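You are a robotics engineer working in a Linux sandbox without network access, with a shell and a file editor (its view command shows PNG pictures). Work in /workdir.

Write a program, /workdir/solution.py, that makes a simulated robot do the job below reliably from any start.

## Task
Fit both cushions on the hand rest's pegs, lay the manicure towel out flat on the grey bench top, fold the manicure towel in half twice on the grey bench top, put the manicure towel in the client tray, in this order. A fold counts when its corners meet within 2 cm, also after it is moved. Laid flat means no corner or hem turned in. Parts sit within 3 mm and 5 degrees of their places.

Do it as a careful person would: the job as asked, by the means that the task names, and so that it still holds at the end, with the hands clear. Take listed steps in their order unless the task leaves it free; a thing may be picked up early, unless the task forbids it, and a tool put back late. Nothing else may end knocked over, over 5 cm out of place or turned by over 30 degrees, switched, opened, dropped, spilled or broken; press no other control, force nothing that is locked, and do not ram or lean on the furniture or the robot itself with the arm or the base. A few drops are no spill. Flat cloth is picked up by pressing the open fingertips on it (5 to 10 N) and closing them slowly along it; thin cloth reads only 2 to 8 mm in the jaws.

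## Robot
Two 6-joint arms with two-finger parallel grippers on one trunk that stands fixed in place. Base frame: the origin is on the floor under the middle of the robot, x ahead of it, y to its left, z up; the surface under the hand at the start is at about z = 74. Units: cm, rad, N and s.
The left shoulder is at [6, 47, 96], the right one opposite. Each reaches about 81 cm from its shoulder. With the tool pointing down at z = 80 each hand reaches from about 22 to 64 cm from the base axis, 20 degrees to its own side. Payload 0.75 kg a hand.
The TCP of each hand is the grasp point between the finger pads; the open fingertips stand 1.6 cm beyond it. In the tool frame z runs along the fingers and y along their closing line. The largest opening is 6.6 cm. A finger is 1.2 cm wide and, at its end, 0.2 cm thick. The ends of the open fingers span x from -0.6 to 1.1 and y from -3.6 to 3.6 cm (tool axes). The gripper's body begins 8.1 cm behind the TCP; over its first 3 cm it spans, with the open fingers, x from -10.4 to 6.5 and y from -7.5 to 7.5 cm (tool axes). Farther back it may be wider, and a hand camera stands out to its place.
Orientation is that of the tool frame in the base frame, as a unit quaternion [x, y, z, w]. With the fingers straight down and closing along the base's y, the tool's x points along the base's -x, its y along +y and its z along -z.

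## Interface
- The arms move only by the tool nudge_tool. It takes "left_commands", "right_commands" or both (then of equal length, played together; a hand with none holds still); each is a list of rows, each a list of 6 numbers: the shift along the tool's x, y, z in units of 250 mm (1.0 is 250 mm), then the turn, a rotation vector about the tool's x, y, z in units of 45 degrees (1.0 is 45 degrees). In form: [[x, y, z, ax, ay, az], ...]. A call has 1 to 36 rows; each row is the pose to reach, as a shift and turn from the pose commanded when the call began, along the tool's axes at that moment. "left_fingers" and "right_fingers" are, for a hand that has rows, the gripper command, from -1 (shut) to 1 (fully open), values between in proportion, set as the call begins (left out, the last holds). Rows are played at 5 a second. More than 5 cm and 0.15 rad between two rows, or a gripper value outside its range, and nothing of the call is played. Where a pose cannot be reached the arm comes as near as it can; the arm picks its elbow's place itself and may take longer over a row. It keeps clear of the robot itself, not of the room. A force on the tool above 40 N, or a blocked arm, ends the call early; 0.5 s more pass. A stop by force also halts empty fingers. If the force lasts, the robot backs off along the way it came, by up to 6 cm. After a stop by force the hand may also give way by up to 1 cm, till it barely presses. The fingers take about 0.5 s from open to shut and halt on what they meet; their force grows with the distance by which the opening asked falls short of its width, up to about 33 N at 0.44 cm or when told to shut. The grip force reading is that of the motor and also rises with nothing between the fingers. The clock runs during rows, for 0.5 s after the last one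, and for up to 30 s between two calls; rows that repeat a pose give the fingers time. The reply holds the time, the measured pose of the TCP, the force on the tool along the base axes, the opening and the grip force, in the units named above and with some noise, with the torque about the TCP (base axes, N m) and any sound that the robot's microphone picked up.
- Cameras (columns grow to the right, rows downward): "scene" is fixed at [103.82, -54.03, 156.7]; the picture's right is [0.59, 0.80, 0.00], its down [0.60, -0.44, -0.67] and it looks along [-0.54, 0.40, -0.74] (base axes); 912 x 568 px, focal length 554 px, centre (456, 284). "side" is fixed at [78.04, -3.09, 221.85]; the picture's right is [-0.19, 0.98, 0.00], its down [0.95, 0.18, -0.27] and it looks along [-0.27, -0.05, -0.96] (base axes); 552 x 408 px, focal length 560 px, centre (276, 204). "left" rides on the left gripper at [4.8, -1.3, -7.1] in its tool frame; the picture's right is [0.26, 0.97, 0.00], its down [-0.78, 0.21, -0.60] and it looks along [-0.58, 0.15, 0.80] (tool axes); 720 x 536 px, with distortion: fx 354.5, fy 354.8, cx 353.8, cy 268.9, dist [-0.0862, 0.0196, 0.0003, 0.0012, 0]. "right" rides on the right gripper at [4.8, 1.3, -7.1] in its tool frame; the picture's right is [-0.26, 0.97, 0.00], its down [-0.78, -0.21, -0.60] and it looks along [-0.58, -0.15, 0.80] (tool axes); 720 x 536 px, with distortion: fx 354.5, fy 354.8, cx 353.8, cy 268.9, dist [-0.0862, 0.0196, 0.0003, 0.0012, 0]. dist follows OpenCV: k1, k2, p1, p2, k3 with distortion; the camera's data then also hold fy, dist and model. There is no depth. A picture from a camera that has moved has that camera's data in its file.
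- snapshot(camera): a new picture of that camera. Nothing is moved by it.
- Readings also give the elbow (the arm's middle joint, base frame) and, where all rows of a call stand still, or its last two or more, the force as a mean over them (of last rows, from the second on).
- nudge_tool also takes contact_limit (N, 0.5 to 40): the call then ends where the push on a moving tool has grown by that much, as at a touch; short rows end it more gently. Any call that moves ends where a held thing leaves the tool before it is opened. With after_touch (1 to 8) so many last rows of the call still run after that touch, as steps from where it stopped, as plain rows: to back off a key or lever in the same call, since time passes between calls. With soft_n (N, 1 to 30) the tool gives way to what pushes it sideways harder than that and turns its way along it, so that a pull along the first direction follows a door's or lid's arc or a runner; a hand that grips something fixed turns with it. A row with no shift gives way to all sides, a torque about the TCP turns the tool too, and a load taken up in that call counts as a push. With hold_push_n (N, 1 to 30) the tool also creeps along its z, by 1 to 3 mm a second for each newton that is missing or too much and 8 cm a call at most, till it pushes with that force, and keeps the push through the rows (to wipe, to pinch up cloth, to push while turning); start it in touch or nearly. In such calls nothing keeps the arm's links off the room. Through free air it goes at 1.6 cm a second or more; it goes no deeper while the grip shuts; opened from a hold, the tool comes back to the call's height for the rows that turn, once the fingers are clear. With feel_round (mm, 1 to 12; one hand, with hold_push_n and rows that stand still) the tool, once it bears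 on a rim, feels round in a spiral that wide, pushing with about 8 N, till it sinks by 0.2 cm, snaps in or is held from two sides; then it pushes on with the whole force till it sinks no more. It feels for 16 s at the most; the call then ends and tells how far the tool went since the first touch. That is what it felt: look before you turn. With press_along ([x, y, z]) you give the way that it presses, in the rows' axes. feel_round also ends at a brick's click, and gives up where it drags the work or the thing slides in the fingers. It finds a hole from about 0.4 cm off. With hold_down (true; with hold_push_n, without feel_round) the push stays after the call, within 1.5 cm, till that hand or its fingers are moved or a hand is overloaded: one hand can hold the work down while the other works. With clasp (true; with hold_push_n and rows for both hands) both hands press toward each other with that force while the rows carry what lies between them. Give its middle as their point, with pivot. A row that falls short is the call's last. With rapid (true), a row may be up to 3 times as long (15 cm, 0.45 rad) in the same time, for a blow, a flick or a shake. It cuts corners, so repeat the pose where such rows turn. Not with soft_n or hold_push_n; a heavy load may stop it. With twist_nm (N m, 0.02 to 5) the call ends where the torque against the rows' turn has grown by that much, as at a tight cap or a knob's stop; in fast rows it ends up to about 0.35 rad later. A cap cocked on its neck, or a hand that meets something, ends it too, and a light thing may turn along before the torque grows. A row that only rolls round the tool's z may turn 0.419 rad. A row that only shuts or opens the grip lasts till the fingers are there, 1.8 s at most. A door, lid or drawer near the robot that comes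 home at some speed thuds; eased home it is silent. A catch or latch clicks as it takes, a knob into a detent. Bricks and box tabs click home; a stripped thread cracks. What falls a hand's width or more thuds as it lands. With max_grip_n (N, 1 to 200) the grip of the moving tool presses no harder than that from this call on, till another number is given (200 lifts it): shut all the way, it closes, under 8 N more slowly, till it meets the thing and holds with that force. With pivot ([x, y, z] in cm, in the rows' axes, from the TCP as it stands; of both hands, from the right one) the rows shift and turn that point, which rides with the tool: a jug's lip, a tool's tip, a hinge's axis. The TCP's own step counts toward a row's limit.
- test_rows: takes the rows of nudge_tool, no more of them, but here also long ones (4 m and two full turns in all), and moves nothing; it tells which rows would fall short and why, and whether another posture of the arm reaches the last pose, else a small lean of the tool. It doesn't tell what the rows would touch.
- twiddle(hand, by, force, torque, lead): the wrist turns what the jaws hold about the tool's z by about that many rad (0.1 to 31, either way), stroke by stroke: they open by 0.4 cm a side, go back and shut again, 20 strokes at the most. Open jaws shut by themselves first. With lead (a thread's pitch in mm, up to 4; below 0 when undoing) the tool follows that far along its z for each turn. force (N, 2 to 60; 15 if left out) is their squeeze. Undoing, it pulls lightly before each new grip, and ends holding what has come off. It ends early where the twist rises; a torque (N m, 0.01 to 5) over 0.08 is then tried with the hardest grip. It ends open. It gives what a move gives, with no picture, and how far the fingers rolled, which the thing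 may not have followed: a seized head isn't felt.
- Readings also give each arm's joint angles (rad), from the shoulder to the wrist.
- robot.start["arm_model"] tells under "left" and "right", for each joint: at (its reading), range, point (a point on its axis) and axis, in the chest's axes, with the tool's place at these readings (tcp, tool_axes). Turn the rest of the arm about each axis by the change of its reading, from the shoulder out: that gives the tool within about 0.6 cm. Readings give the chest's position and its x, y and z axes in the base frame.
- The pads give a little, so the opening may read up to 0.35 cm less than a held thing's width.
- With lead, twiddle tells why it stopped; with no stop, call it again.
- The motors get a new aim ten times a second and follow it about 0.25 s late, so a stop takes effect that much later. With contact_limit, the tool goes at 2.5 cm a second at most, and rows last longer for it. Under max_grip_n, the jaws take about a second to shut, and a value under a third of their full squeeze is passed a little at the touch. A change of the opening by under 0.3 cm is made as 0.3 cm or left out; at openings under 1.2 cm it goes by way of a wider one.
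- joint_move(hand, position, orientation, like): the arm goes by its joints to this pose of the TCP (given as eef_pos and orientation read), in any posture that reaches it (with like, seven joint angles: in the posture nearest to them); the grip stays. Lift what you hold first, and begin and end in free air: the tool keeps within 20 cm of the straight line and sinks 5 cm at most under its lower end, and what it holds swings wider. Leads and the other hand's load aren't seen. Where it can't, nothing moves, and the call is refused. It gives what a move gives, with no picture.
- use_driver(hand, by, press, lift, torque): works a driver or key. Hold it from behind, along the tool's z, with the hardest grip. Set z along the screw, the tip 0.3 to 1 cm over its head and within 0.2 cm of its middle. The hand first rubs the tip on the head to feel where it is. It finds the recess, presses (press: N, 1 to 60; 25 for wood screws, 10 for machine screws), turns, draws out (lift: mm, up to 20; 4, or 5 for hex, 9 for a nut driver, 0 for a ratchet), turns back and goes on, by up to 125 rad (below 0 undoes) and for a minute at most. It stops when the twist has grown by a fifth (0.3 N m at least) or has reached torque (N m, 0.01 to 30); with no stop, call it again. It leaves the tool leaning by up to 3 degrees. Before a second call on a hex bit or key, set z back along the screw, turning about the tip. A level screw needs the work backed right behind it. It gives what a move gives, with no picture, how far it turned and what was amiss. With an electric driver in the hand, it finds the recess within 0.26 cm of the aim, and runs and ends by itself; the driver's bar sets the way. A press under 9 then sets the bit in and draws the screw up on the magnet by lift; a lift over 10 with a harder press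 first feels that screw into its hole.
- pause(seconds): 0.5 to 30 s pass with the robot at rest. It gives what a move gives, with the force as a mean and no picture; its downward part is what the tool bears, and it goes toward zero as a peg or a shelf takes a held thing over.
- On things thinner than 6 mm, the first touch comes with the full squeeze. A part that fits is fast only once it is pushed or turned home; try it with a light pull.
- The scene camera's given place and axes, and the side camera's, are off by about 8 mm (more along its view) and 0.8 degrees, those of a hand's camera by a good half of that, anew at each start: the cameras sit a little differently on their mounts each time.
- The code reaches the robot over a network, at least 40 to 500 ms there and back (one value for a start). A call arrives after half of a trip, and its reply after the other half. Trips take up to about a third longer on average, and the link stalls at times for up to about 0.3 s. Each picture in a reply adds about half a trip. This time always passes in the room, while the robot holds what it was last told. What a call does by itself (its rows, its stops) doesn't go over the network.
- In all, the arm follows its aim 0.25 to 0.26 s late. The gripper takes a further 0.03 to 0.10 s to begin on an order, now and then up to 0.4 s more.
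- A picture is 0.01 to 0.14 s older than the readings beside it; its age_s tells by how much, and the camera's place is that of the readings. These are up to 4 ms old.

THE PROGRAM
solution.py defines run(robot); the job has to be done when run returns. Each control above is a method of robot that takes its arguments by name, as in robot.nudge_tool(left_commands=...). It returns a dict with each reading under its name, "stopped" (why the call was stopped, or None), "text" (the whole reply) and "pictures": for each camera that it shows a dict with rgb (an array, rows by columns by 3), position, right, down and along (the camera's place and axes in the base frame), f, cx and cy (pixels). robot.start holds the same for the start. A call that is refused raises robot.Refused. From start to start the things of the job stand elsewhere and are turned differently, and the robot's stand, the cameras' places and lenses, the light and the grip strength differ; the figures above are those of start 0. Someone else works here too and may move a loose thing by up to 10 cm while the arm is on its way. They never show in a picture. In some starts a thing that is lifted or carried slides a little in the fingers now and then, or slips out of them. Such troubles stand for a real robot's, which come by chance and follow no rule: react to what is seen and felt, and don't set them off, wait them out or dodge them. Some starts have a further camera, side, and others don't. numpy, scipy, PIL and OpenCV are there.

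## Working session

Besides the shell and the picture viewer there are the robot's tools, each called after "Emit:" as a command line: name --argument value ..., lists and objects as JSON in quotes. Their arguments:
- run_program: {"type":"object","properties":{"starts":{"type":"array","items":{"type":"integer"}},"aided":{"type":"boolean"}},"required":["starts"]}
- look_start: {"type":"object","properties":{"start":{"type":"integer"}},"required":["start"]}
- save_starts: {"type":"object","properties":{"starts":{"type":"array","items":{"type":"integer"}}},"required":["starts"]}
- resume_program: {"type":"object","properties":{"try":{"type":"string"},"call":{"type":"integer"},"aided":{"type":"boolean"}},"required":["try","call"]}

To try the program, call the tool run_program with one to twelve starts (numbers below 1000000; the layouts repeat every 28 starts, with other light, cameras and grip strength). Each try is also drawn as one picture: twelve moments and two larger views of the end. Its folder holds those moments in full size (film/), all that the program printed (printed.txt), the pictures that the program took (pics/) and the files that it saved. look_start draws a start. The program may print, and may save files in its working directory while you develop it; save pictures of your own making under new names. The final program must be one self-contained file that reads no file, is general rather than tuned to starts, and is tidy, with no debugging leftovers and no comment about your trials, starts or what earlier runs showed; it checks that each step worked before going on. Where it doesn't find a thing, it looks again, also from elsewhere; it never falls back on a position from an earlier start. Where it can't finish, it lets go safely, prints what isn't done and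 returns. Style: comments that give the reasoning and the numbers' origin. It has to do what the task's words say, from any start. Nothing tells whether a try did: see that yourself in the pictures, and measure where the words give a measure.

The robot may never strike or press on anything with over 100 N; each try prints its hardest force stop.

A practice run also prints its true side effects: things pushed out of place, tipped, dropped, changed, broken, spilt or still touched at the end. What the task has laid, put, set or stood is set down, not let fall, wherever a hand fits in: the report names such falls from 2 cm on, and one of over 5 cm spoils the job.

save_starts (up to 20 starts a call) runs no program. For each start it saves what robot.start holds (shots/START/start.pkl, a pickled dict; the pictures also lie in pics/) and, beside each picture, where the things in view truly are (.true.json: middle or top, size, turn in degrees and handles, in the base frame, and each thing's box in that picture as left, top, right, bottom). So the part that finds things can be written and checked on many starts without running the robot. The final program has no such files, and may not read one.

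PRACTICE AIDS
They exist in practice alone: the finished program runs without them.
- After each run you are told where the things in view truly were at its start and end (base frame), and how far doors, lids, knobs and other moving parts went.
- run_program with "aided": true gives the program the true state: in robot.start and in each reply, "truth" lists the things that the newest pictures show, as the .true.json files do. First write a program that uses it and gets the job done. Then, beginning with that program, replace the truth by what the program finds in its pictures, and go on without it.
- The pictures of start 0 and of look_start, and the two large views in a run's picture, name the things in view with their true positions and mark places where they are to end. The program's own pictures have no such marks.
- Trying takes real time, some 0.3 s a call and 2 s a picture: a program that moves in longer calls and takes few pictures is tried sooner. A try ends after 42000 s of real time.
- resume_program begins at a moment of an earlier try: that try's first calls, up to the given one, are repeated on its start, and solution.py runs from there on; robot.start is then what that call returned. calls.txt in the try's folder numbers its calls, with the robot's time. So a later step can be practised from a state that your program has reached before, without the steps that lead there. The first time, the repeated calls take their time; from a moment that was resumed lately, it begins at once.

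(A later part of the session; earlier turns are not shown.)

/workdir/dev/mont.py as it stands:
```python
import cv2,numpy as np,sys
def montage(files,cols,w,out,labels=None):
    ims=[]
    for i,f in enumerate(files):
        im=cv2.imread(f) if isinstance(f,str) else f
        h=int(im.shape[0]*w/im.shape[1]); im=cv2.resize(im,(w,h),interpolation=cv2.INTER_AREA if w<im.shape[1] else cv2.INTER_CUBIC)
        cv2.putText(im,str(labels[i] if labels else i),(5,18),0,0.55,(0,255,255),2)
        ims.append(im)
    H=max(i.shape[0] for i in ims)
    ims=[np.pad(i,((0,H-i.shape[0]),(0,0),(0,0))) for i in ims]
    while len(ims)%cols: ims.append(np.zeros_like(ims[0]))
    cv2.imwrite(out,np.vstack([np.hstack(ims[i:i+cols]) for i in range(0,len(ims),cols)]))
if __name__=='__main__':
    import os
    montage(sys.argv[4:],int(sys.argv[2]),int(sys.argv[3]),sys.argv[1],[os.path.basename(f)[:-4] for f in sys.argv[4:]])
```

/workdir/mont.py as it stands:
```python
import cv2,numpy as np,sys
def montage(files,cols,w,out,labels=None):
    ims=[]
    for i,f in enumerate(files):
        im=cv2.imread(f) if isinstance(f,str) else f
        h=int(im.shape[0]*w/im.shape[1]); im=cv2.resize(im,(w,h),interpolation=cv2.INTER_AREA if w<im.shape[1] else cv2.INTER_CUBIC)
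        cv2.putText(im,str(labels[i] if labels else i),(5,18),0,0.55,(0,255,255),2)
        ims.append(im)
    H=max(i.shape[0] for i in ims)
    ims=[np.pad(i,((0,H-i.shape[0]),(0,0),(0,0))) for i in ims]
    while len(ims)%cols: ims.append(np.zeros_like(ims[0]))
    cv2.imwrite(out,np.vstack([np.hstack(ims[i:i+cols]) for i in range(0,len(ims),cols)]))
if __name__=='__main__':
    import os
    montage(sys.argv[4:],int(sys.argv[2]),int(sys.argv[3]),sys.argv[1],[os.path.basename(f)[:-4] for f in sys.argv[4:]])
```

```bash
cd /workdir; cat src/87_fold.py src/88_tray.py src/90_run.py; cat src/50_rig.py
```

```text
# ---------------------------------------------------------------- folding
#
# Both hands pinch the line of a fold at its ends and lift it, so that the halves hang side by
# side with their hems level; then the doubled cloth is laid down like a single sheet.

STRIP_HALF = np.array([6.8, TOWEL_LONG / 2])    # a fold's bend takes up about 4 mm
PACKET_HALF = np.array([6.8, 9.8])
# Laying a fold down moves its upper half against the lower one; the pinches lie off the
# middle by half of that.
FIRST_BIAS, SECOND_BIAS = 0.3, -0.4
RAIL = grid([-3, 3], [-7.5, 7.5], [-8.1])  # the widest part of a gripper, which carries its fingers
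TWO_LAYERS = (0.28, 0.65)   # the jaws on a pinch of both layers; one reads less, a jam more


def fold_stations(rig, pinches, yaw, width):
    """A function for both hands' poses round a middle, the pinched line lying across `yaw`.

    Each tool may tip about that line, which does not change its pinch: by `tilt`, or as
    near to that as the arm reaches with the gripper's body clear of the bench.
    """
    def station(xy, height, yaw=yaw, tilt=0, to_line=about_z(-yaw)):
        poses = {}
        for hand, pose in pinches.items():
            arm = rig.arms[hand]
            point = at_height(xy + side(hand) * width / 2 * direction(yaw + np.pi / 2), height)
            options = [tip_pose(point, about_z(yaw) @ about_y(-angle) @ to_line @ pose.R)
                       for angle in np.radians(sorted(range(-66, 67, 3), key=lambda a: abs(a - tilt)))]
            options = [p for p in options if p.apply(RAIL)[:, 2].min() > BENCH_Z + 1]
            poses[hand] = next((p for p in options if arm.ease(p) > 0.3), max(options, key=arm.ease))
        return poses
    return station


def lift_fold(rig, pinches, yaw, height, pull):
    """Lift the pinched line and pull it taut; the function for its stations."""
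    middle = (rig.tips("left") + rig.tips("right"))[:2] / 2
    width = norm(pinches["left"].apply(TIP) - pinches["right"].apply(TIP))
    loose = fold_stations(rig, pinches, yaw, width)
    carry(rig, [loose(middle, 4), loose(middle, height - 1)], 1.5)
    carry(rig, [fold_stations(rig, pinches, yaw, width + pull)(middle, height)], 0.5)
    rig.hold(HANDS, 3)
    tw(rig, "  hanging")  # DEBUG
    check_hold(rig, HANDS)
    return fold_stations(rig, pinches, yaw, span(rig))


def first_fold(rig, room, sheet, edges):
    """Fold the flat towel along its length; the strip, its fold toward the robot."""
    for _ in range(3):
        pinches = pinch_sheet(rig, sheet, edges, FIRST_BIAS)
        if holds(rig, HANDS):
            break
        unpinch(rig, HANDS, EDGE_OPENING)
        sheet, edges, flat = survey_sheet(rig, sheet.place)
        if not flat:
            raise Failed("a missed pinch has rumpled the towel")
    else:
        raise Failed("the fingers do not get hold of the flat towel")
    station = lift_fold(rig, pinches, sheet.place[2], 18, pull=1.2)
    end = np.array([room.strip[0] + 1.2, room.sheet[1]])
    lay(rig, lambda distance, height: station(end + [distance, 0], height, 0), 12.2, ramp=10)
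    if room.strip[1] > end[1] + 0.5:
        end[1] = room.strip[1]
        carry(rig, [station(end, 0.8, 0)], 1.2)
    release(rig, HANDS)
    return survey_strip(rig, np.r_[end + [STRIP_HALF[0] - 1, 0], 0])


def survey_strip(rig, place):
    strip = survey_patch(rig, place, STRIP_HALF, 25, 0.3)[0]
    tw(rig, "strip")  # DEBUG
    # Hems that miss each other by 2 cm make the strip 1 cm wider.
    if abs(strip.half[0] - STRIP_HALF[0]) > 0.5 or abs(strip.half[1] - STRIP_HALF[1]) > 0.7 or strip.flaw > 1.5:
        raise Failed("the first fold's corners do not meet")
    return strip


def pinch_strip(rig, strip, opening):
    """Pinch the strip across its middle: the left hand at the fold, the right one at the hems.

    The hands stand back to back, 10 degrees apart so that their cameras clear each other.
    """
    yaw = strip.place[2]
    spots = {hand: at_height(placed(strip.place, np.array([-side(hand) * (strip.half[0] - 1.35),
                                                           SECOND_BIAS])), 0) for hand in HANDS}
    options = [{"left": tip_pose(spots["left"], tool_axes(yaw + np.pi, -lean - np.radians(10))),
                "right": tip_pose(spots["right"], tool_axes(yaw, lean))}
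               for lean in np.radians(np.arange(0, 16, 2.5))]
    pinches = max(options, key=lambda poses: min(0.4, *(rig.arms[h].ease(poses[h]) for h in HANDS)))
    rig.travel({"right": pinches["right"].shifted(4 * UP), "left": pinches["left"].shifted([0, 16, 10])},
               grips={hand: opening for hand in HANDS}, max_grip_n=33)
    press(rig, "right", pinches["right"])
    rig.move("left", pinches["left"].shifted([-1, 0, 4]))
    press(rig, "left", pinches["left"])
    # Closed half way, the fingers push up both layers in a hump.  Closing on along the bench
    # would squeeze the lower one out again, so the right hand first rises by a few mm.
    rig.hold(HANDS, 4, {hand: 2.0 for hand in HANDS}, max_grip_n=12)
    raised = rig.pose("right").shifted(0.45 * UP)
    relieve(rig, "right")
    for _ in range(7):
        if rig.pose("right").p[2] > raised.p[2] - 0.12:
            break
        rig.move("right", raised, speed=0.5)
    shut(rig, HANDS)
    return pinches


def second_fold(rig, strip):
    """Fold the strip across its length; the packet, its last fold to the right."""
    for opening in (5.3, 6.0, 4.8, 6.6):
        pinches = pinch_strip(rig, strip, opening)
        tw(rig, "  pinched")  # DEBUG
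        if holds(rig, HANDS) and TWO_LAYERS[0] < rig.arms["right"].opening < TWO_LAYERS[1]:
            break
        unpinch(rig, HANDS, opening)
        part_hands(rig)
        strip = survey_strip(rig, strip.place)
    else:
        raise Failed("the fingers do not get hold of both layers")
    station = lift_fold(rig, pinches, strip.place[2] + np.pi / 2, 24, pull=0.5)
    end = strip.place[:2] - [0, 10]
    lay(rig, lambda distance, height: station(end + [0, distance], height, np.pi / 2, tilt=38),
        18.25, ramp=12, over=0.3, end=1.0)
    release(rig, HANDS)
    part_hands(rig)
    rig.park(["left"])
    return survey_packet(rig, np.r_[end + [0, PACKET_HALF[1] - 1], 0], 0.5)


def survey_packet(rig, place, height):
    """The twice folded towel, if its layers lie on each other."""
    outward = bearing(rig, "right", place)
    heading = outward + wrap(place[2] - outward, np.pi)
    view = look_down(rig, {"right": (place[:2], heading)}, 40)["right"]
    packet = fit_patch(towel_edge(view, height), place, PACKET_HALF)
    tw(rig, "packet")  # DEBUG
    if np.abs(packet.half - PACKET_HALF).max() > 0.7 or packet.flaw > 2.0:
        raise Failed("the folded towel's corners do not meet")
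    return packet


# ---------------------------------------------------------------- into the tray

APEX_DEPTH = 2.4    # the pinch lies this far inside the corner where both folds meet


def pinch_apex(rig, packet):
    """Pinch the one corner that holds all four layers together; the packet as last seen."""
    for opening in (5.8, 6.4, 5.2):
        yaw = packet.place[2] + np.pi / 4
        view = look_down(rig, {"right": (corner_of(packet, -1, -1, 5), yaw)}, 24)["right"]
        packet = fit_patch(towel_edge(view, 0.5), packet.place, packet.half, spread=0.03)
        if pinch(rig, "right", corner_of(packet, -1, -1, APEX_DEPTH), packet.place[2] + np.pi / 4,
                 opening, period=2 * np.pi, stiffness=5) and rig.arms["right"].opening > 0.4:
            return packet
        unpinch(rig, ["right"], opening)
    raise Failed("the fingers do not get hold of the folded towel")


def draw_in(rig, packet, tray):
    """Draw the packet over the rim by its apex, low, so that its layers never hang apart.

    It swings in behind the hand like a trailer, about a point 15 cm back on its diagonal,
    and the hand turns along with it.  Returns where it should then lie.
    """
    start, axes = rig.tips("right")[:2], rig.pose("right").R
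    diagonal = packet.place[2] + angle_of(packet.half)
    to_middle = norm(packet.half) - APEX_DEPTH
    trailing = angle_of(start - tray[:2])
    for _ in range(4):  # the end depends on how the packet arrives, and that on the end
        end = tray[:2] - to_middle * direction(trailing)
        length, axle, poses = norm(end - start), start + 15 * direction(diagonal), []
        for gone in np.linspace(0, length, int(length / 2)):
            xy = start + gone * unit(end - start)
            trailing = angle_of(axle - xy)
            axle = xy + 15 * direction(trailing)
            height = min(1.5 + 0.35 * gone, 5, 1.2 + 0.75 * (length - gone))
            poses.append(tip_pose(at_height(xy, height), about_z(trailing - diagonal) @ axes))
    log("  draw", end, "yaw", np.degrees(wrap(trailing - angle_of(packet.half) + np.pi / 2 - tray[2], np.pi)), min(rig.arms["right"].ease(p) for p in poses))  # DEBUG
    rig.move("right", *poses, speed=2)
    check_hold(rig, ["right"])
    return np.r_[tray[:2], trailing - angle_of(packet.half)]


def put_in_tray(rig, room, packet):
    """Bring the packet into the tray and see that it lies inside, still folded."""
    move_tray(rig, room, lambda: room.tray_aside, 3.0)
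    packet = pinch_apex(rig, packet)
    tw(rig, "apex")  # DEBUG
    place = draw_in(rig, packet, room.tray)
    release(rig, ["right"])
    tw(rig, "drawn")  # DEBUG
    packet = survey_packet(rig, place, TRAY_FLOOR + 0.5)
    room.tray, expected = None, room.tray   # the towel may have drawn it along
    locate_tray(rig, room, expected)
    corners = np.array([corner_of(packet, x, y) for x, y in grid([-1, 1], [-1, 1])])
    log("  inside", box_distance(unplaced(room.tray, corners), TRAY_HALF))  # DEBUG
    if box_distance(unplaced(room.tray, corners), TRAY_HALF).max() > 0.3:
        raise Failed("the towel lies on the tray's rim")
    return packet


# ---------------------------------------------------------------- the job

def do_towel(rig, room):
    """Spread, fold and stow the towel; after any mishap it is taken up anew as a heap."""
    for _ in range(6):
        try:
            sheet, edges = spread(rig, room)
            checkpoint(rig, "flat", room=vars(room), sheet=tuple(sheet), edges=edges)  # DEBUG
            strip = first_fold(rig, room, sheet, edges)
            checkpoint(rig, "strip", room=vars(room), strip=tuple(strip))  # DEBUG
            packet = second_fold(rig, strip)
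            checkpoint(rig, "packet", room=vars(room), packet=tuple(packet))  # DEBUG
            return put_in_tray(rig, room, packet)
        except Failed as trouble:
            print("Starting over with the towel:", trouble)
            start_over(rig, room, trouble)  # DEBUG
            let_go(rig, room)
    raise Failed("the towel is not folded and in the tray")


def put_tray_back(rig, room, packet):
    """Slide the tray to where it stood, gripping it clear of the towel in it."""
    if room.tray_home is None:
        return
    cloth = np.zeros((0, 2))
    if packet is not None:
        outline = placed(packet.place, rectangle(packet.half, 12)[0].reshape(-1, 2))
        corners = [corner_of(packet, x, y) for x, y in grid([-1, 1], [-1, 1])]
        cloth = unplaced(room.tray, np.r_[outline, corners])
    move_tray(rig, room, lambda: room.tray_home, 1.5, cloth)


def run(robot):
    rig, room, packet = Rig(robot), None, None
    step = "the cushions are not fitted and the towel is not folded"
    try:
        calibrate(rig)
        fit_cushions(rig)
        rig.park()
        step = "the towel is not folded and in the tray"
        room = Room(rig)
        checkpoint(rig, "cush", room=vars(room))  # DEBUG
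        packet = do_towel(rig, room)
    except Failed as trouble:
        print(f"Not done: {step} ({trouble}).")
    try:
        if room is not None:
            put_tray_back(rig, room, packet)
        rig.park()
        tw(rig, "end")  # DEBUG
    except Failed as trouble:
        print(f"Not done: the tray is not back in its place ({trouble}).")
# ---------------------------------------------------------------- moving and looking

# Spreads of what the readings get wrong.  The tool lies 2 to 6 degrees off, mostly through
# the wrist's joints; the cameras' figures are the given ones.
JOINT_PRIOR = (np.radians([0, 0, 0, 0, 0, 0, 0.7, 0]),
               np.radians([1.2, 0.8, 1.0, 2.5, 2.0, 1.7, 0.6, 0.6]))
HAND_CAMERA_PRIOR = (0, np.array([0.25, 0.25, 0.45, 0.005, 0.005, 0.005]))
FIXED_CAMERA_PRIOR = (0, np.array([0.5, 0.5, 0.9, 0.009, 0.009, 0.009]))
PLACE_PRIOR = np.array([5.0, 5.0, 0.5])
SCALES = (25, 9, 4, 2, 1)   # pixels of misfit still trusted, from coarse to fine


class Rig:
    """The robot in true poses: readings and cameras corrected by what the pictures show."""

    def __init__(self, robot):
        self.robot = robot
        self.arms = {hand: Arm(hand, robot.start) for hand in HANDS}
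        self.fixed_cameras = [c for c in robot.start["pictures"] if c not in HANDS]
        self.priors, self.sightings, self.greys = {}, [], {}
        for hand in HANDS:
            self.priors[hand + " joints"] = JOINT_PRIOR
            self.priors[hand] = HAND_CAMERA_PRIOR
        self.priors.update({camera: FIXED_CAMERA_PRIOR for camera in self.fixed_cameras})
        self.values = {name: mean + 0 * spread for name, (mean, spread) in self.priors.items()}
        self.first_views = [self.view(*item) for item in robot.start["pictures"].items()]

    # -- cameras

    def camera_at(self, view):
        """The names of the values that a view's true pose depends on, and that function."""
        name, given = view.camera, view.given
        if name not in HANDS:
            return [name], lambda values: given @ small_pose(values[name])
        arm = self.arms[name]
        q = arm.joints(given @ arm.mount.inverse())

        def pose(values):
            tool = arm.pose_at(q + arm.joint_errors(q, values[name + " joints"]))
            return tool @ arm.mount @ small_pose(values[name])
        return [name, name + " joints"], pose

    def place_view(self, view):
        view.pose = self.camera_at(view)[1](self.values)
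        return view

    def view(self, camera, picture):
        view = View(camera, picture, self.greys.get(camera))
        self.greys[camera] = view.grey
        self.place_view(view)
        if camera in HANDS:
            view.mark_fingers(self.pose(camera), self.arms[camera].opening)
        return view

    def look(self, camera):
        return self.view(camera, self.robot.snapshot(camera=camera)["pictures"][camera])

    def add_thing(self, name, place):
        self.values[name] = np.array(place, float)
        self.priors[name] = (self.values[name].copy(), PLACE_PRIOR)

    def sighting(self, view, name, shape, points):
        """The fit's term for edge points of a thing that stands on the bench."""
        names, camera = self.camera_at(view)
        whole, outermost = [np.concatenate(shape)], points[hull_distance(points, points) > -0.005]

        def misfit(values, scale):
            in_camera = camera(values).inverse() @ flat_pose(values[name])
            if scale > 8:   # far from the fit, a part's inner edge would mislead it
                return outline_misfit(whole, in_camera, outermost, scale)
            return outline_misfit(shape, in_camera, points, scale)
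        return names + [name], misfit

    def refit(self, scales=SCALES):
        robust_fit(self.sightings, self.values, self.priors, scales)

    # -- poses

    def pose(self, hand):
        arm = self.arms[hand]
        return arm.true_pose(arm.read, self.values[hand + " joints"])

    def tips(self, hand):
        return self.pose(hand).apply(TIP)

    def aim(self, hand):
        """Where a hand's next move begins: where it is, or where it presses toward."""
        arm = self.arms[hand]
        read = arm.pose_at(arm.aim) if arm.pressing else arm.read
        return arm.true_pose(read, self.values[hand + " joints"])

    def gaze(self, hand, target, heading, lean, distance):
        """The tool pose whose camera sees a point in the gap between the open fingers."""
        axes, mount = tool_axes(heading, lean), self.arms[hand].mount
        return Pose(target - axes @ (mount.p + distance * mount.R[:, 2]), axes)

    # -- moves

    def play(self, paths, grips=None, pressing=False, **options):
        """Follow equally long lists of true poses; why it was stopped, if it was."""
        length = len(next(iter(paths.values())))
        for first in range(0, length, MAX_ROWS):
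            call = {hand + "_commands": self.rows(hand, path[first:first + MAX_ROWS])
                    for hand, path in paths.items()}
            reply = self.send(call, grips if first == 0 else None, options)
            if reply["stopped"]:
                return reply["stopped"]
            for hand in paths:
                self.arms[hand].pressing = pressing
        return None

    def rows(self, hand, path):
        """Rows for true poses, each joint led by its friction in the way that it turns."""
        arm, errors = self.arms[hand], self.values[hand + " joints"]
        if not arm.pressing:
            arm.aim = arm.joints(arm.read)
        to_rows = arm.pose_at(arm.aim + arm.lag).inverse()
        rows = []
        for pose in path:
            q = arm.joints(pose)
            q = q - arm.joint_errors(q, errors)
            arm.lag = np.clip(arm.lag + 8 * (q - arm.aim), -FRICTION, FRICTION)
            arm.aim = q
            step = to_rows @ arm.pose_at(q + arm.lag)
            rows.append(np.r_[step.p / 25, rotvec(step.R) / (np.pi / 4)].tolist())
        return rows

    def send(self, call, grips, options):
        for hand, opening in (grips or {}).items():
            call[hand + "_fingers"] = float(np.clip(2 * opening / MAX_OPENING - 1, -1, 1))
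        try:
            reply = self.robot.nudge_tool(**call, **options)
        except self.robot.Refused as refusal:
            raise Failed(f"a move was refused: {refusal}") from refusal
        for arm in self.arms.values():
            arm.update(reply)
            if reply["stopped"] and arm.name + "_commands" in call:
                # A stop sets the command to where the tool is.
                arm.pressing, arm.lag = False, np.zeros(6)
        return reply

    def hold(self, hands, rows, grips=None, **options):
        """Keep the command as it is for some rows, to let fingers or cloth come to rest."""
        return self.send({hand + "_commands": [[0.0] * 6] * rows for hand in hands}, grips, options)

    def grip(self, hand, opening, **options):
        self.hold([hand], 2, {hand: opening}, **options)

    def paths(self, routes, speed):
        """Rows along each hand's list of poses, in step, starting and ending gently."""
        routes = {hand: [self.aim(hand)] + list(route) for hand, route in routes.items()}
        legs = np.max([[max(norm(b.p - a.p) / min(speed, ROW_SHIFT),
                            norm(rotvec(a.R.T @ b.R)) / ROW_TURN, 1e-3)
                        for a, b in zip(route, route[1:])] for route in routes.values()], axis=0)
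        ends = np.r_[0, np.cumsum(legs)]
        count = int(np.ceil(ends[-1])) + 2 * (ends[-1] > 2)
        pace = np.minimum(np.minimum(np.arange(1, count + 1), np.arange(count, 0, -1)) / 3, 1)
        marks = np.interp(ends[-1] * np.cumsum(pace) / pace.sum(), ends, np.arange(len(ends)))
        index = np.minimum(marks.astype(int), len(legs) - 1)
        return {hand: [route[i].towards(route[i + 1], mark - i) for i, mark in zip(index, marks)]
                for hand, route in routes.items()}

    def follow(self, routes, speed=ROW_SHIFT, **options):
        """Straight lines through lists of poses, at `speed` cm a row.

        A call also stops where cloth leaves the fingers.  The move then goes on from there;
        whether something is still held is for the caller to read off the jaws.
        """
        for _ in range(4):
            paths = self.paths(routes, speed)
            stopped = self.play(paths, **options)
            if not stopped:
                return
            if "left the tool" not in stopped:
                break
            done = np.argmin(sum(norm([pose.p for pose in path] - self.pose(hand).p)
                                 for hand, path in paths.items()))
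            routes = {hand: path[done + 1:] or path[-1:] for hand, path in paths.items()}
        raise Failed(f"a move was stopped: {stopped}")

    def move(self, hand, *poses, **options):
        self.follow({hand: poses}, **options)

    def travel(self, goals, **options):
        """Through free air, turning the way that the joints' ranges allow."""
        routes = {}
        for hand, goal in goals.items():
            arm, start = self.arms[hand], self.aim(hand)
            q0, q1 = arm.joints(start), arm.joints(goal)
            routes[hand] = []
            for share in np.linspace(0, 1, 7)[1:]:
                by_joints = arm.pose_at(q0 + share * (q1 - q0))
                straight = Pose(start.p + share * (goal.p - start.p), by_joints.R)
                routes[hand].append(straight if arm.ease(straight) > 0 else by_joints)
        self.follow(routes, **options)

    def settle(self, hand, pose, within=0.1):
        """Go to a pose in free air and take out what friction leaves of the way.

        The height may be three times as far off: the shoulder has the most friction.
        """
        for _ in range(6):
            if norm((self.pose(hand).p - pose.p) / [1, 1, 3]) < within:
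                return
            self.move(hand, pose, speed=1.5)

    def rise(self, hands, height, **options):
        """Straight up until the fingertips are at least this high over the bench."""
        lifts = {hand: BENCH_Z + height - self.aim(hand).apply(TIP)[2] for hand in hands}
        routes = {hand: [self.aim(hand).shifted(lift * UP)]
                  for hand, lift in lifts.items() if lift > 0.3}
        if routes:
            self.follow(routes, **options)

    def park(self, hands=HANDS):
        """Out of the way on the hand's own side, open, above everything on the bench."""
        self.rise(hands, 14)
        self.travel({hand: tip_pose([30, 36 * side(hand), BENCH_Z + 24], tool_axes(0))
                     for hand in hands}, grips={hand: MAX_OPENING for hand in hands})


def side(hand):
    return 1 if hand == "left" else -1


def other(hand):
    return "right" if hand == "left" else "left"


def bearing(rig, hand, point):
    """The heading from a hand's shoulder to a point."""
    return angle_of(np.asarray(point)[:2] - rig.arms[hand].shoulder[:2])


def hand_points(opening):
    """Points on the fingers and on the underside of the gripper's body (given), tool frame."""
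    points = [grid(np.linspace(-10.4, 6.5, 8), np.linspace(-7.5, 7.5, 7), [-8.1])]
    for z in np.linspace(1.6, -6.5, 7):
        back = 1.6 - z      # the taper of the fingertips, carried on
        outer = opening / 2 + 0.18 + 0.43 * back
        points.append(grid([-0.14 - 0.34 * back, 0.86 + 0.2 * back], [-outer, outer], [z]))
    return np.concatenate(points)


def clearance(pose, opening, obstacles):
    """The least distance from a hand to boxes, each given by its place, half sizes and height."""
    points = pose.apply(hand_points(opening))
    return min([10.0] + [box_distance(flat_pose(place).inverse().apply(points), [*half, height]).min()
                         for place, half, height in obstacles])
```

```bash
cd /workdir; cat dev/f.py dev/rest.py dev/g1.py dev/h.py; cat dev/o1.py dev/o2.py; cat r.sh b.sh crop.sh
```

```text
# dev wrapper for the whole job
def dist(c): return np.array([norm(c[i]-c[j]) for i,j in ((0,3),(1,2),(0,1),(3,2),(0,2),(1,3))])
def tw(rig,tag='',cam='scene'):
    rig.look(cam); t=things(rig,'manicure towel'); y=things(rig,'client tray')
    head='%s n%d t%.0f w%.0f jaws %.2f %.2f'%(tag,rig.robot.n,rig.robot.__dict__.get('t',0),time.time()-_T0,*[rig.arms[h].opening for h in HANDS])
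    if t and 'own_corners' in t[0]:
        c=np.array(t[0]['own_corners']); c2=c-[0,0,74]
        head+=' | '+' '.join('(%.1f %.1f %.1f)'%tuple(p) for p in c2)+' open %s top %.1f'%(t[0]['lies_open'],t[0]['top_z']-74)
        if dist(c).min()<6: head+=' D '+' '.join('%.2f'%d for d in dist(c))
    if y and tag in('tray aside','end'): head+=' tray '+str({k:v for k,v in y[0].items() if k in('centre','middle','turn','yaw','yaw_deg','turn_deg')})
    log(head)
OVER=[0,0]
class Abort(Exception): pass
def start_over(rig,room,trouble):
    log('OVER',trouble); tw(rig,'over'); OVER[0]+=1
    if OVER[0]>OVER[1]: raise Abort()
def reroom(d):
    r=Room.__new__(Room); r.__dict__.update(d); return r
_run=run
@guarded
def run(robot): _run(Counter(robot))
_ss=survey_sheet; _NS=[0]
def survey_sheet(rig,place):
    r=_ss(rig,place); _NS[0]+=1
    if _NS[0]>=4 and not r[2]:
        if r[0].flaw>3: raise Abort()
        log('FORCED flat'); return r[0],r[1],True
    return r
def rest_of(rig,room,stage=0,x=None):
    if stage<1: x=flatten(rig,room); checkpoint(rig,"flat",room=vars(room),sheet=tuple(x[0]),edges=x[1])
    if stage<2: x=first_fold(rig,room,*x); checkpoint(rig,"strip",room=vars(room),strip=tuple(x))
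    if stage<3: x=second_fold(rig,x); checkpoint(rig,"packet",room=vars(room),packet=tuple(x))
    x=put_in_tray(rig,room,x); checkpoint(rig,"intray",room=vars(room),packet=tuple(x))
    put_tray_back(rig,room,x); rig.park(); tw(rig,'end')
@guarded
def run(robot):
    rig,extra=restore(robot,BLOB); room=reroom(extra['room']); OVER[1]=0
    end=np.array([max(room.edge + 1.5, 25), room.sheet[1]])
    views={c:rig.look(c) for c in rig.fixed_cameras}
    tips={hand: tip for view in views.values() for hand, tip in find_flaps(rig, view).items()}
    change_over(rig,room,end,views,tips)
    rest_of(rig,room)
# dev harness
import pickle,time,base64,traceback
np.set_printoptions(precision=2,suppress=True,linewidth=200)
_TIMES=open('times.txt','w')
class Counter:
    def __init__(s,robot,n=0,start=None):
        s.r=robot; s.n=n; s.start=start or robot.start; s.Refused=robot.Refused; s.last=robot.start; s.truth={}; s.log=[]
    def __getattr__(s,k):
        f=getattr(s.r,k)
        def g(**a):
            s.n+=1; w=time.time(); r=f(**a); s.last=r; s.t=r.get('time',s.__dict__.get('t',0)); print(s.n,k,'%.1f %.1f'%(s.t,time.time()-w),file=_TIMES,flush=True)
            if r.get('stopped') and not a.get('feel_round'): print(f'   [{s.n}] STOP',r['stopped'])
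            for key in r:
                if 'out of reach' in key: print(f'   [{s.n}]',key)
            for l in r['text'].splitlines():
                if 'sound' in l or 'heard' in l: print(f'   [{s.n}]',l)
            for t in r.get('truth',[]) or []: s.truth[t['name'] if 'name' in t else str(t)[:20]]=t
            return r
        return g
_look=Rig.look
LOOKS=[]
def _look2(self,camera):
    v=_look(self,camera)
    LOOKS.append(dict(n=self.robot.n,camera=camera,pose=tuple(v.pose),given=tuple(v.given),grey=v.grey,truth=self.robot.last.get('truth'),hands={h:tuple(self.pose(h)) for h in HANDS},opening={h:self.arms[h].opening for h in HANDS}))
    pickle.dump(LOOKS,open('looks.pkl','wb'))
    return v
Rig.look=_look2
def checkpoint(rig,name,**extra):
    n=rig.robot.n
    st=dict(n=n,values=rig.values,greys=rig.greys,fixed=rig.fixed_cameras,extra=extra,
      more={k:v for k,v in rig.__dict__.items() if k not in ('robot','arms','fixed_cameras','priors','sightings','greys','values','first_views')},
      arms={h:{k:(('P',)+tuple(v) if isinstance(v,Pose) else v) for k,v in a.__dict__.items()} for h,a in rig.arms.items()})
    pickle.dump(st,open(f'cp_{name}.pkl','wb')); name.isdigit() or log(f'== checkpoint {name} call {n}')
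def restore(robot,blob):
    st=pickle.loads(base64.b64decode(blob)); rig=Rig.__new__(Rig)
    rig.robot=Counter(robot,st['n']); rig.values=st['values']; rig.greys=st['greys']; rig.fixed_cameras=st['fixed']; rig.priors={}; rig.sightings=[]; rig.arms={}
    rig.__dict__.update(st['more'])
    for h,d in st['arms'].items():
        a=Arm.__new__(Arm); a.__dict__.update({k:(Pose(*v[1:]) if isinstance(v,tuple) and len(v) and isinstance(v[0],str) else v) for k,v in d.items()}); rig.arms[h]=a
    return rig,st['extra']
def show_cal(rig):
    for k,v in rig.values.items(): log(k,np.degrees(v) if 'joints' in k else (np.r_[v[:3],np.degrees(v[3:])] if len(v)==6 else np.r_[v[:2],np.degrees(v[2])]))
    log('res',np.array([np.median(abs(f(rig.values,1))) for _,f in rig.sightings]))
_LOG=open('log.txt','w')
def log(*a): print(*a,file=_LOG,flush=True)
def things(rig,name): return [t for t in (rig.robot.last.get('truth') or []) if t['name']==name]

def guarded(f):
    def g(robot):
        try: f(robot)
        except Exception as e: log(traceback.format_exc()); print('EXC',repr(e))
    return g
def tw(rig,tag='',cam='scene'):
    v=rig.look(cam); t=things(rig,'manicure towel')
    if t: log(tag,'n',rig.robot.n,'corners',t[0]['own_corners'],'open',t[0]['lies_open'],'top',t[0]['top_z'],'jaws',[rig.arms[h].opening for h in HANDS],'tips',rig.tips('left'),rig.tips('right'))
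    checkpoint(rig,str(rig.robot.n))
    return np.array(t[0]['own_corners']) if t else None
import copy
def probe(rig,paths):
    arms=copy.deepcopy(rig.arms)
    call={h+'_commands':rig.rows(h,p) for h,p in paths.items()}
    rig.arms=arms
    r=rig.robot.r.test_rows(**call); return r['text'] if isinstance(r,dict) else r
_T0=time.time()
def clock(rig,tag=''): log('clock',tag,'wall %.0f sim %.0f n %d'%(time.time()-_T0,getattr(rig.robot,'__dict__').get('t',0),rig.robot.n))
exec(open('/workdir/dev/ld.py').read())
# hull-based tips of the M in fixed views
def hull_tips(points, line_x):
    angles=np.radians(np.arange(-75,76,3))
    support=points[np.argmax(points@np.array([np.cos(angles),np.sin(angles)]),0)]
    out=[]
    for i in range(len(angles)):
        same=norm(support-support[i])<1.2
        out.append((same.sum()*3,support[same].mean(0),angles[same].mean()))
    res=[]
    for n,p,a in sorted(out,key=lambda o:-o[0]):
        if n>=12 and p[0]>line_x+9 and all(norm(p-q[1])>4 for q in res): res.append((n,p,a))
    return res
ims=[]
for run in ['071_start4','071_start10','072_start0','072_start4','072_start7']:
    rig,L=load_run('/workdir/runs/'+run,'M'); n=pickle.load(open(f'/workdir/runs/{run}/cp_M.pkl','rb'))['n']
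    for l in [l for l in L if n-2<l['n']<=n]:
        v=vw(l); hands={h:Pose(*l['hands'][h]).apply(TIP)[:2] for h in HANDS}; mid=(hands['left']+hands['right'])/2
        pts=towel_edge(v); T=hull_tips(pts-mid,0)
        c=[t for t in l['truth'] if t['name']=='manicure towel']
        print(run,l['camera'],[(n_,p.round(1).tolist(),int(np.degrees(a))) for n_,p,a in T],'truth',[ (np.array(q[:2])-mid).round(1).tolist() for q in c[0]['own_corners'] if q[0]>mid[0]+6] if c else None)
exec(open('/workdir/dev/ld.py').read())
st=pickle.load(open('/workdir/runs/072_start7/cp_flat.pkl','rb'))['extra']; sheet=Patch(*st['sheet']); edges=st['edges']
for hand in HANDS:
    own=fit_patch(edges[hand],sheet.place,sheet.half,spread=0.03,scales=(0.7,0.25))
    print(hand,[round(norm(edges[hand]-corner_of(own,x,side(hand))).min(),2) for x in (-1,1)], [corner_of(own,x,side(hand)) for x in (-1,1)])
#!/bin/bash
# r.sh RUN CHECKPOINT devfile : build a resume program
cd /workdir; echo "BLOB='$(base64 -w0 runs/$1/cp_$2.pkl)'" > dev/_blob.py; ./b.sh dev/h.py dev/_blob.py "${@:3}"
python3 -c "
import pickle; print('call',pickle.load(open('runs/$1/cp_$2.pkl','rb'))['n'])"
#!/bin/bash
cd /workdir; cat src/[1-9]*.py "$@" > solution.py; python3 -m py_compile solution.py
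#!/bin/bash
# crop.sh RUN cols first last : scene pictures cropped round the towel, others scaled
cd /workdir; python3 - "$@" <<'P'
import sys,glob,os,cv2,numpy as np
run,cols=sys.argv[1],int(sys.argv[2]); a=int(sys.argv[3]) if len(sys.argv)>3 else 1; b=int(sys.argv[4]) if len(sys.argv)>4 else 99
fs=sorted((f for f in glob.glob(f'runs/{run}/pics/*.png') if '/000_' not in f),key=lambda f:int(os.path.basename(f).split('_')[0]))[a-1:b]
W=1500//cols; H=W*3//4; out=[]
for f in fs:
    im=cv2.imread(f)
    if 'scene' in f or 'side' in f:
        l=np.log(cv2.GaussianBlur(im,(0,0),2).astype(float)+6); m=((l[...,0]-l[...,1])>.13)&((l[...,2]+l[...,0]-2*l[...,1])>.35)
        n,lab,st,_=cv2.connectedComponentsWithStats(m.astype(np.uint8))
        if n>1:
            x,y,w,h,_=st[1+st[1:,4].argmax()]; w2=int(max(w,h*4/3)*1.3+30); cx,cy=x+w/2,y+h/2
            im=cv2.getRectSubPix(im,(w2,w2*3//4),(float(cx),float(cy)))
    im=cv2.resize(im,(W,H),interpolation=cv2.INTER_CUBIC); cv2.putText(im,os.path.basename(f)[:-4],(4,16),0,.55,(0,255,255),1); out.append(im)
out+=[np.zeros_like(out[0])]*(-len(out)%cols)
cv2.imwrite('v/a.png',np.vstack([np.hstack(out[i:i+cols]) for i in range(0,len(out),cols)]))
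P
```

```bash
cd /workdir; cut -c1-200 runs/072_start7/log.txt | sed -n '/checkpoint rough1/,/^Traceback/p' | grep -v "^  press\|^  shut\|^tray\|route\|spotted\|wall\|slid" | head -60; ls runs/072_start7/pics/*.png | sed 's/.*\///' | sort -n | tail -32 | tr '\n' ' '; cat dev/ld.py; cat dev/mock2.py
```

```text
== checkpoint rough1 call 346
  patch [43.56 -6.32] 3.3 [27.6 39.8] 205 [-0.07 -0.06 -0.    0.06  0.1 ] flaw 0.07
  patch [41.92 -3.17] 15.1 [27.6 39.8] 112 [-0.76 -0.63 -0.    0.41  0.62] flaw 0.58
  pinched n366 t576 w3092 jaws 0.22 0.22 | (29.9 13.4 0.1) (35.5 -24.5 1.4) (45.5 -24.9 0.2) (40.8 12.3 0.3) open 0.63 top 2.7
  up n368 t580 w3131 jaws 0.22 0.22 | (39.7 13.9 25.5) (39.5 -24.3 27.3) (44.0 -25.3 4.6) (42.6 12.9 4.6) open 0.11 top 28.5
  lay start n373 t589 w3198 jaws 0.22 0.22 | (53.5 13.4 20.3) (53.0 -24.1 22.4) (56.3 -25.0 0.1) (56.7 12.8 0.3) open 0.11 top 23.8
  laid n376 t594 w3228 jaws 0.22 0.22 | (29.5 13.8 0.3) (29.7 -24.5 2.2) (53.4 -25.5 0.8) (52.8 13.5 0.1) open 0.86 top 3.2
  down n378 t596 w3246 jaws 0.22 0.22 | (30.3 13.8 0.1) (31.0 -25.1 1.4) (53.6 -25.5 0.7) (53.0 13.4 0.1) open 0.85 top 2.1
  patch [37.01 -6.37] -0.1 [27.71 39.77] 1052 [-0.58 -0.26  0.    0.36  0.5 ] flaw 0.52
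sheet True n387 t607 w3312 jaws 6.59 6.59 | (22.4 13.7 0.1) (24.1 -24.5 1.5) (50.0 -25.5 0.7) (49.6 13.5 0.1) open 1.0 top 1.5
== checkpoint flat call 387
  patch [37.14 -6.35] 0.2 [27.71 39.77] 505 [-0.34 -0.31  0.01  0.31  0.37] flaw 0.35
  patch [36.82 -6.37] 0.6 [27.71 39.77] 547 [-0.72 -0.23  0.01  0.22  0.28] flaw 0.49
  hanging n409 t642 w3541 jaws 0.22 0.22 | (36.7 13.7 6.2) (35.2 -24.6 7.5) (37.9 -25.7 6.0) (37.0 13.2 6.2) open 0.08 top 19.8 D 0.58 3.28 38.35 38.91 39.42 37.87
  lay start n413 t648 w3584 jaws 0.22 0.22 | (49.3 14.1 1.3) (47.8 -24.2 2.6) (50.3 -25.3 1.2) (49.4 13.6 1.3) open 0.09 top 14.8 D 0.51 3.07 38.35 38.91 39.41 37.86
  laid n416 t652 w3615 jaws 0.22 0.22 | (40.7 14.4 0.1) (40.1 -23.6 0.1) (41.9 -25.1 1.0) (41.2 14.0 0.2) open 0.48 top 2.1 D 0.65 2.51 38.00 39.11 39.53 37.62
  patch [35.6  -5.97] 0.4 [13.99 40.03] 1257 [-0.24 -0.2  -0.    0.32  0.41] flaw 0.41
strip n423 t664 w3664 jaws 6.59 6.51 | (40.9 14.3 0.1) (40.1 -23.6 0.1) (41.9 -25.1 1.0) (41.3 13.8 0.2) open 0.52 top 1.3 D 0.65 2.51 37.91 38.91 39.42 37.42
== checkpoint strip call 423
  pinched n453 t703 w3875 jaws 0.00 0.37 | (43.4 12.0 0.2) (42.1 -21.8 0.1) (44.0 -23.1 0.9) (43.5 11.6 0.2) open 0.48 top 2.5 D 0.41 2.44 33.83 34.71 35.11 33.43
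  patch [36.55 -6.19] -2.0 [13.97 38.36] 1277 [-1.63 -1.04 -0.01  1.04  1.76] flaw 1.72
strip n462 t718 w3923 jaws 6.59 6.59 | (43.3 12.2 0.1) (42.0 -22.1 0.1) (43.9 -23.4 0.9) (43.5 11.8 0.2) open 0.49 top 2.4 D 0.46 2.44 34.32 35.21 35.61 33.93
OVER the first fold's corners do not meet
over n463 t718 w3924 jaws 6.59 6.59 | (43.3 12.2 0.1) (42.0 -22.1 0.1) (43.9 -23.4 0.9) (43.5 11.8 0.2) open 0.49 top 2.4 D 0.46 2.44 34.32 35.21 35.61 33.93
Traceback (most recent call last):
323_scene.png 326_scene.png 331_left.png 332_right.png 333_scene.png 335_left.png 347_right.png 363_scene.png 368_scene.png 371_scene.png 376_left.png 377_right.png 378_scene.png 399_scene.png 401_scene.png 406_scene.png 409_scene.png 411_scene.png 418_left.png 419_right.png 420_scene.png 443_scene.png 447_scene.png 450_scene.png 455_left.png 456_right.png 457_scene.png 488_scene.png 495_left.png 496_right.png 497_scene.png 498_scene.png import sys,pickle,glob,json,os,time
for _f in sorted(glob.glob('/workdir/src/[1-9]*.py')): exec(compile(open(_f).read(),_f,'exec'))
np.set_printoptions(precision=2,suppress=True,linewidth=200)
from mont import montage
def load(f):
    p=json.load(open(f[:-4]+'.json')); p['rgb']=cv2.imread(f)[...,::-1].copy(); return p
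def start(s): return pickle.load(open(f'/workdir/shots/{s}/start.pkl','rb'))
def truth(s):
    T=[]
    for f in glob.glob(f'/workdir/shots/{s}/pics/*.true.json'):
        for t in json.load(open(f))['things']:
            t.pop('box',None)
            if t not in T: T.append(t)
    return T
def bgr(v,g=1): return np.clip(v.rgb*g,0,255).astype(np.uint8)[...,::-1].copy()
def dots(im,u,c,r=1):
    for x in np.atleast_2d(u): 
        if np.all(abs(x)<1e4): cv2.circle(im,tuple(np.round(x).astype(int)),r,c,-1)

def load_run(run,cp='cal'):
    st=pickle.load(open(f'{run}/cp_{cp}.pkl','rb')); rig=Rig.__new__(Rig)
    rig.values=st['values']; rig.greys=st['greys']; rig.fixed_cameras=st['fixed']; rig.priors={}; rig.sightings=[]; rig.arms={}
    rig.__dict__.update(st['more'])
    for h,d in st['arms'].items():
        a=Arm.__new__(Arm); a.__dict__.update({k:(Pose(*v[1:]) if isinstance(v,tuple) and len(v) and isinstance(v[0],str) else v) for k,v in d.items()}); rig.arms[h]=a
    L=pickle.load(open(f'{run}/looks.pkl','rb'))
    fs=sorted((f for f in glob.glob(f'{run}/pics/*.png') if '/000_' not in f),key=lambda f:int(os.path.basename(f).split('_')[0]))
    for l,f in zip(L,fs[-len(L):]): l['file']=f
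    return rig,L
def log(*a): pass
def draw(im,view,shape,pose,c):
    for part in shape:
        h=cv2.convexHull((lambda l:(l[:,:2]/np.maximum(l[:,2:],.5)))((view.pose.inverse()@pose).apply(part)).astype(np.float32))[:,0]
        h=np.concatenate([np.linspace(a,b,12) for a,b in zip(h,np.roll(h,-1,0))])
        u=view.distort(h)*view.focal+view.centre
        cv2.polylines(im,[np.round(u*8).astype(np.int32)],True,c,1,cv2.LINE_AA,3)

def vw(l):
    v=View(l['camera'],load(l['file']),l['grey']); v.pose=Pose(*l['pose'])
    if l['camera'] in HANDS: v.mark_fingers(Pose(*l['hands'][l['camera']]),l['opening'][l['camera']])
    return v
def lift(p,h): return np.c_[p,np.full(len(p),74+h)]
def show(ims,cols,W=1500,f='/workdir/v/a.png'):
    w=W//cols; h=w*ims[0].shape[0]//ims[0].shape[1]; o=[cv2.resize(i,(w,h),interpolation=cv2.INTER_AREA) for i in ims]; o+=[o[0]*0]*(-len(o)%cols)
    cv2.imwrite(f,np.vstack([np.hstack(o[i:i+cols]) for i in range(0,len(o),cols)]))
# scripted kinematic check of the whole towel pipeline over the layouts
import sys,os,pickle,glob,json,numpy as np,cv2,inspect,time
from scipy.spatial.transform import Rotation as Ro
os.makedirs('/tmp/mock',exist_ok=True); os.chdir('/tmp/mock')
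src=''.join(open(f).read() for f in sorted(glob.glob('/workdir/src/[1-9]*.py')))
def one(s,upper,verbose=False):
    G={'__name__':'sol'}; exec(compile(src,'solution.py','exec'),G); globals().update({k:v for k,v in G.items() if k[0]!='_'})
    st=pickle.load(open(f'/workdir/shots/{s}/start.pkl','rb')); T={}
    for f in glob.glob(f'/workdir/shots/{s}/pics/*.true.json'):
        for t in json.load(open(f))['things']: T[t['name']]=t
    mid=lambda t:np.array(t.get('centre',t.get('middle'))[:2]); 
    rest=np.r_[mid(T['hand rest']),np.pi/2]; x0=round(rest[0]-25)
    T.setdefault('client tray',dict(centre=[x0+20,rest[1]-34.5-33],yaw=20))
    yk=[k for k in T['client tray'] if 'yaw' in k or 'turn' in k][0]
    S=dict(tray=np.r_[mid(T['client tray']),wrap(np.radians(T['client tray'][yk]),np.pi)],heap=mid(T['manicure towel']),n=0); notes={}
    def note(k,v):
        st_=[f.function for f in inspect.stack(0) if f.filename=='solution.py' and f.function not in('send','play','follow','move','travel','carry','do_towel','spread','<lambda>','<dictcomp>','hold')]
        k=k+' '+'<'.join(st_[:3]); notes[k]=min(notes.get(k,9),v)
    class M:
        Refused=type('Refused',(Exception,),{})
        def __init__(s):
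            s.start=st; s.t=0; s.n=0; s.op={'left':6.6,'right':6.6}; s.arm={h:Arm(h,st) for h in s.op}; s.cmd={h:s.arm[h].read for h in s.op}; s.shut={}
        def reply(s):
            r=dict(time=s.t,stopped=None,text='')
            for h in s.op: r.update({h+'_eef_pos':s.cmd[h].p.tolist(),h+'_orientation':Ro.from_matrix(s.cmd[h].R).as_quat().tolist(),h+'_opening':max(s.op[h],.45),h+'_wrist_force':[0,0,0]})
            return r
        def nudge_tool(s,**a):
            s.n+=1; P={}
            for h in s.op:
                rows=a.get(h+'_commands')
                if rows is None: continue
                assert 1<=len(rows)<=36; r=np.array([[0]*6]+rows,float); k=3 if a.get('rapid') else 1
                assert np.linalg.norm(np.diff(r[:,:3],axis=0),axis=1).max()*25<=5*k,('row shift',h)
                Rs=Ro.from_rotvec(r[:,3:]*np.pi/4); assert (Rs[:-1].inv()*Rs[1:]).magnitude().max()<=.15*k,('row turn',h)
                P[h]=[s.cmd[h]@Pose(x[:3]*25,R.as_matrix()) for x,R in zip(r[1:],Rs[1:])]; n=len(rows)
                if h+'_fingers' in a: s.op[h]=(a[h+'_fingers']+1)*3.3
                q=np.array([s.arm[h].joints(p) for p in [s.cmd[h]]+P[h]])
                if abs(np.diff(q,axis=0)).max()>.5: note('jump '+h,-abs(np.diff(q,axis=0)).max())
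                s.cmd[h]=P[h][-1]
                for p in P[h][::2]+P[h][-1:]:
                    e=s.arm[h].ease(p); pts=p.apply(hand_points(s.op[h])); c=clearance(p,s.op[h],[(rest,REST_HALF,8.6)])
                    if e<0.05: note('ease '+h,e)
                    if c<.7: note('rest '+h,c)
                    if pts[:,0].max()>x0+56: note('wall '+h,x0+58-pts[:,0].max())
                    if p.p[0]<21.5: note('trunk '+h,p.p[0]-22)
                    if pts[:56,2].min()<75.5: note('bench '+h,pts[:56,2].min()-74)
            for i in range(0,n,2):
                a_,b_=(P[h][i] if h in P else s.cmd[h] for h in HANDS)
                if norm(a_.p-b_.p)<30:
                    box=grid(np.linspace(-10.4,6.5,6),np.linspace(-7.5,7.5,5),[-8.1,-12]); d=box_distance((a_.inverse()@b_).apply(box)-[-1.95,0,-12],[8.45,7.5,4]).min()
                    if d<1: note('hands',d)
            s.t+=.2*n+.8; return s.reply()
        def snapshot(s,camera): s.t+=.4; return dict(s.reply(),pictures={camera:None})
    m=M(); rig=Rig(m)
    for h in HANDS: rig.values[h+' joints']*=0
    rig.values['rest']=rest
    class V: camera='scene'
    G['Rig'].look=lambda self,c:(m.snapshot(c),V)[1]
    G.update(log=(print if verbose else lambda *a:0),tw=lambda *a:0,checkpoint=lambda *a,**k:0,start_over=lambda *a:1/0)
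    G['find_bench_edge']=lambda rig:x0
    G['spot_tray']=lambda v:S['tray']; G['measure_tray']=lambda v,p:S['tray'].copy()
    tr=G['tray_route']
    def tray_route(rig,tray,goal,cloth): r=tr(rig,tray,goal,cloth); S['tray']=goal.copy(); return r
    G['tray_route']=tray_route
    def spots(v,mg):
        if inspect.stack(0)[2].function=='pinch_heap' and inspect.stack(0)[1].frame.f_locals['hand']=='right': h=S['heap']; S['heap']=np.array([room.lane,-4]); return h+grid([-4,0,4],[-4,0,4])
        return S['heap']+grid([-4,0,4],[-4,0,4])
    G['towel_spots']=spots
    def edge(v,h=0):
        if inspect.stack(0)[1].function=='trail': S['n']+=1; return np.tile(rig.tips('left')[:2]-[1,[0,20,38,43][S['n']]],(30,1))
        return np.zeros((30,2))
    G['towel_edge']=edge; G['find_tip']=lambda p,n,o,w:(n,o); G['fit_patch']=lambda p,pl,h,**k:Patch(np.array(pl),np.array(h),0)
    G['find_flaps']=lambda rig,v:{h:(rig.tips('left')+rig.tips('right'))[:2]/2+[21.5,8.5*side(h)] for h in HANDS}; G['upper_flap']=lambda *a:upper
    ss=G['survey_sheet']; S['k']=0
    def survey_sheet(rig,place): r=ss(rig,place); S['k']+=1; return r[0],r[1],S['k']>1
    G['survey_sheet']=survey_sheet
    rig.park(); room=Room(rig); t0=time.process_time()
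    try: G['put_tray_back'](rig,room,G['do_towel'](rig,room)); rig.park(); res='ok'
    except ZeroDivisionError as e: res='FAILED '+repr(e.__context__)+' '+'<'.join(f.name for f in __import__('traceback').extract_tb(e.__context__.__traceback__)[::-1][:4])
    print(s,upper,'x0',x0,'yb %.0f'%(rest[1]-34.5),res,'sim %.0f calls %d cpu %.0f'%(m.t,m.n,time.process_time()-t0))
    for k,v in notes.items(): print('     %.2f'%v,k)
for a in sys.argv[1:]:
    one(int(a.rstrip('lv')),'left' if 'l' in a else 'right','v' in a)
```

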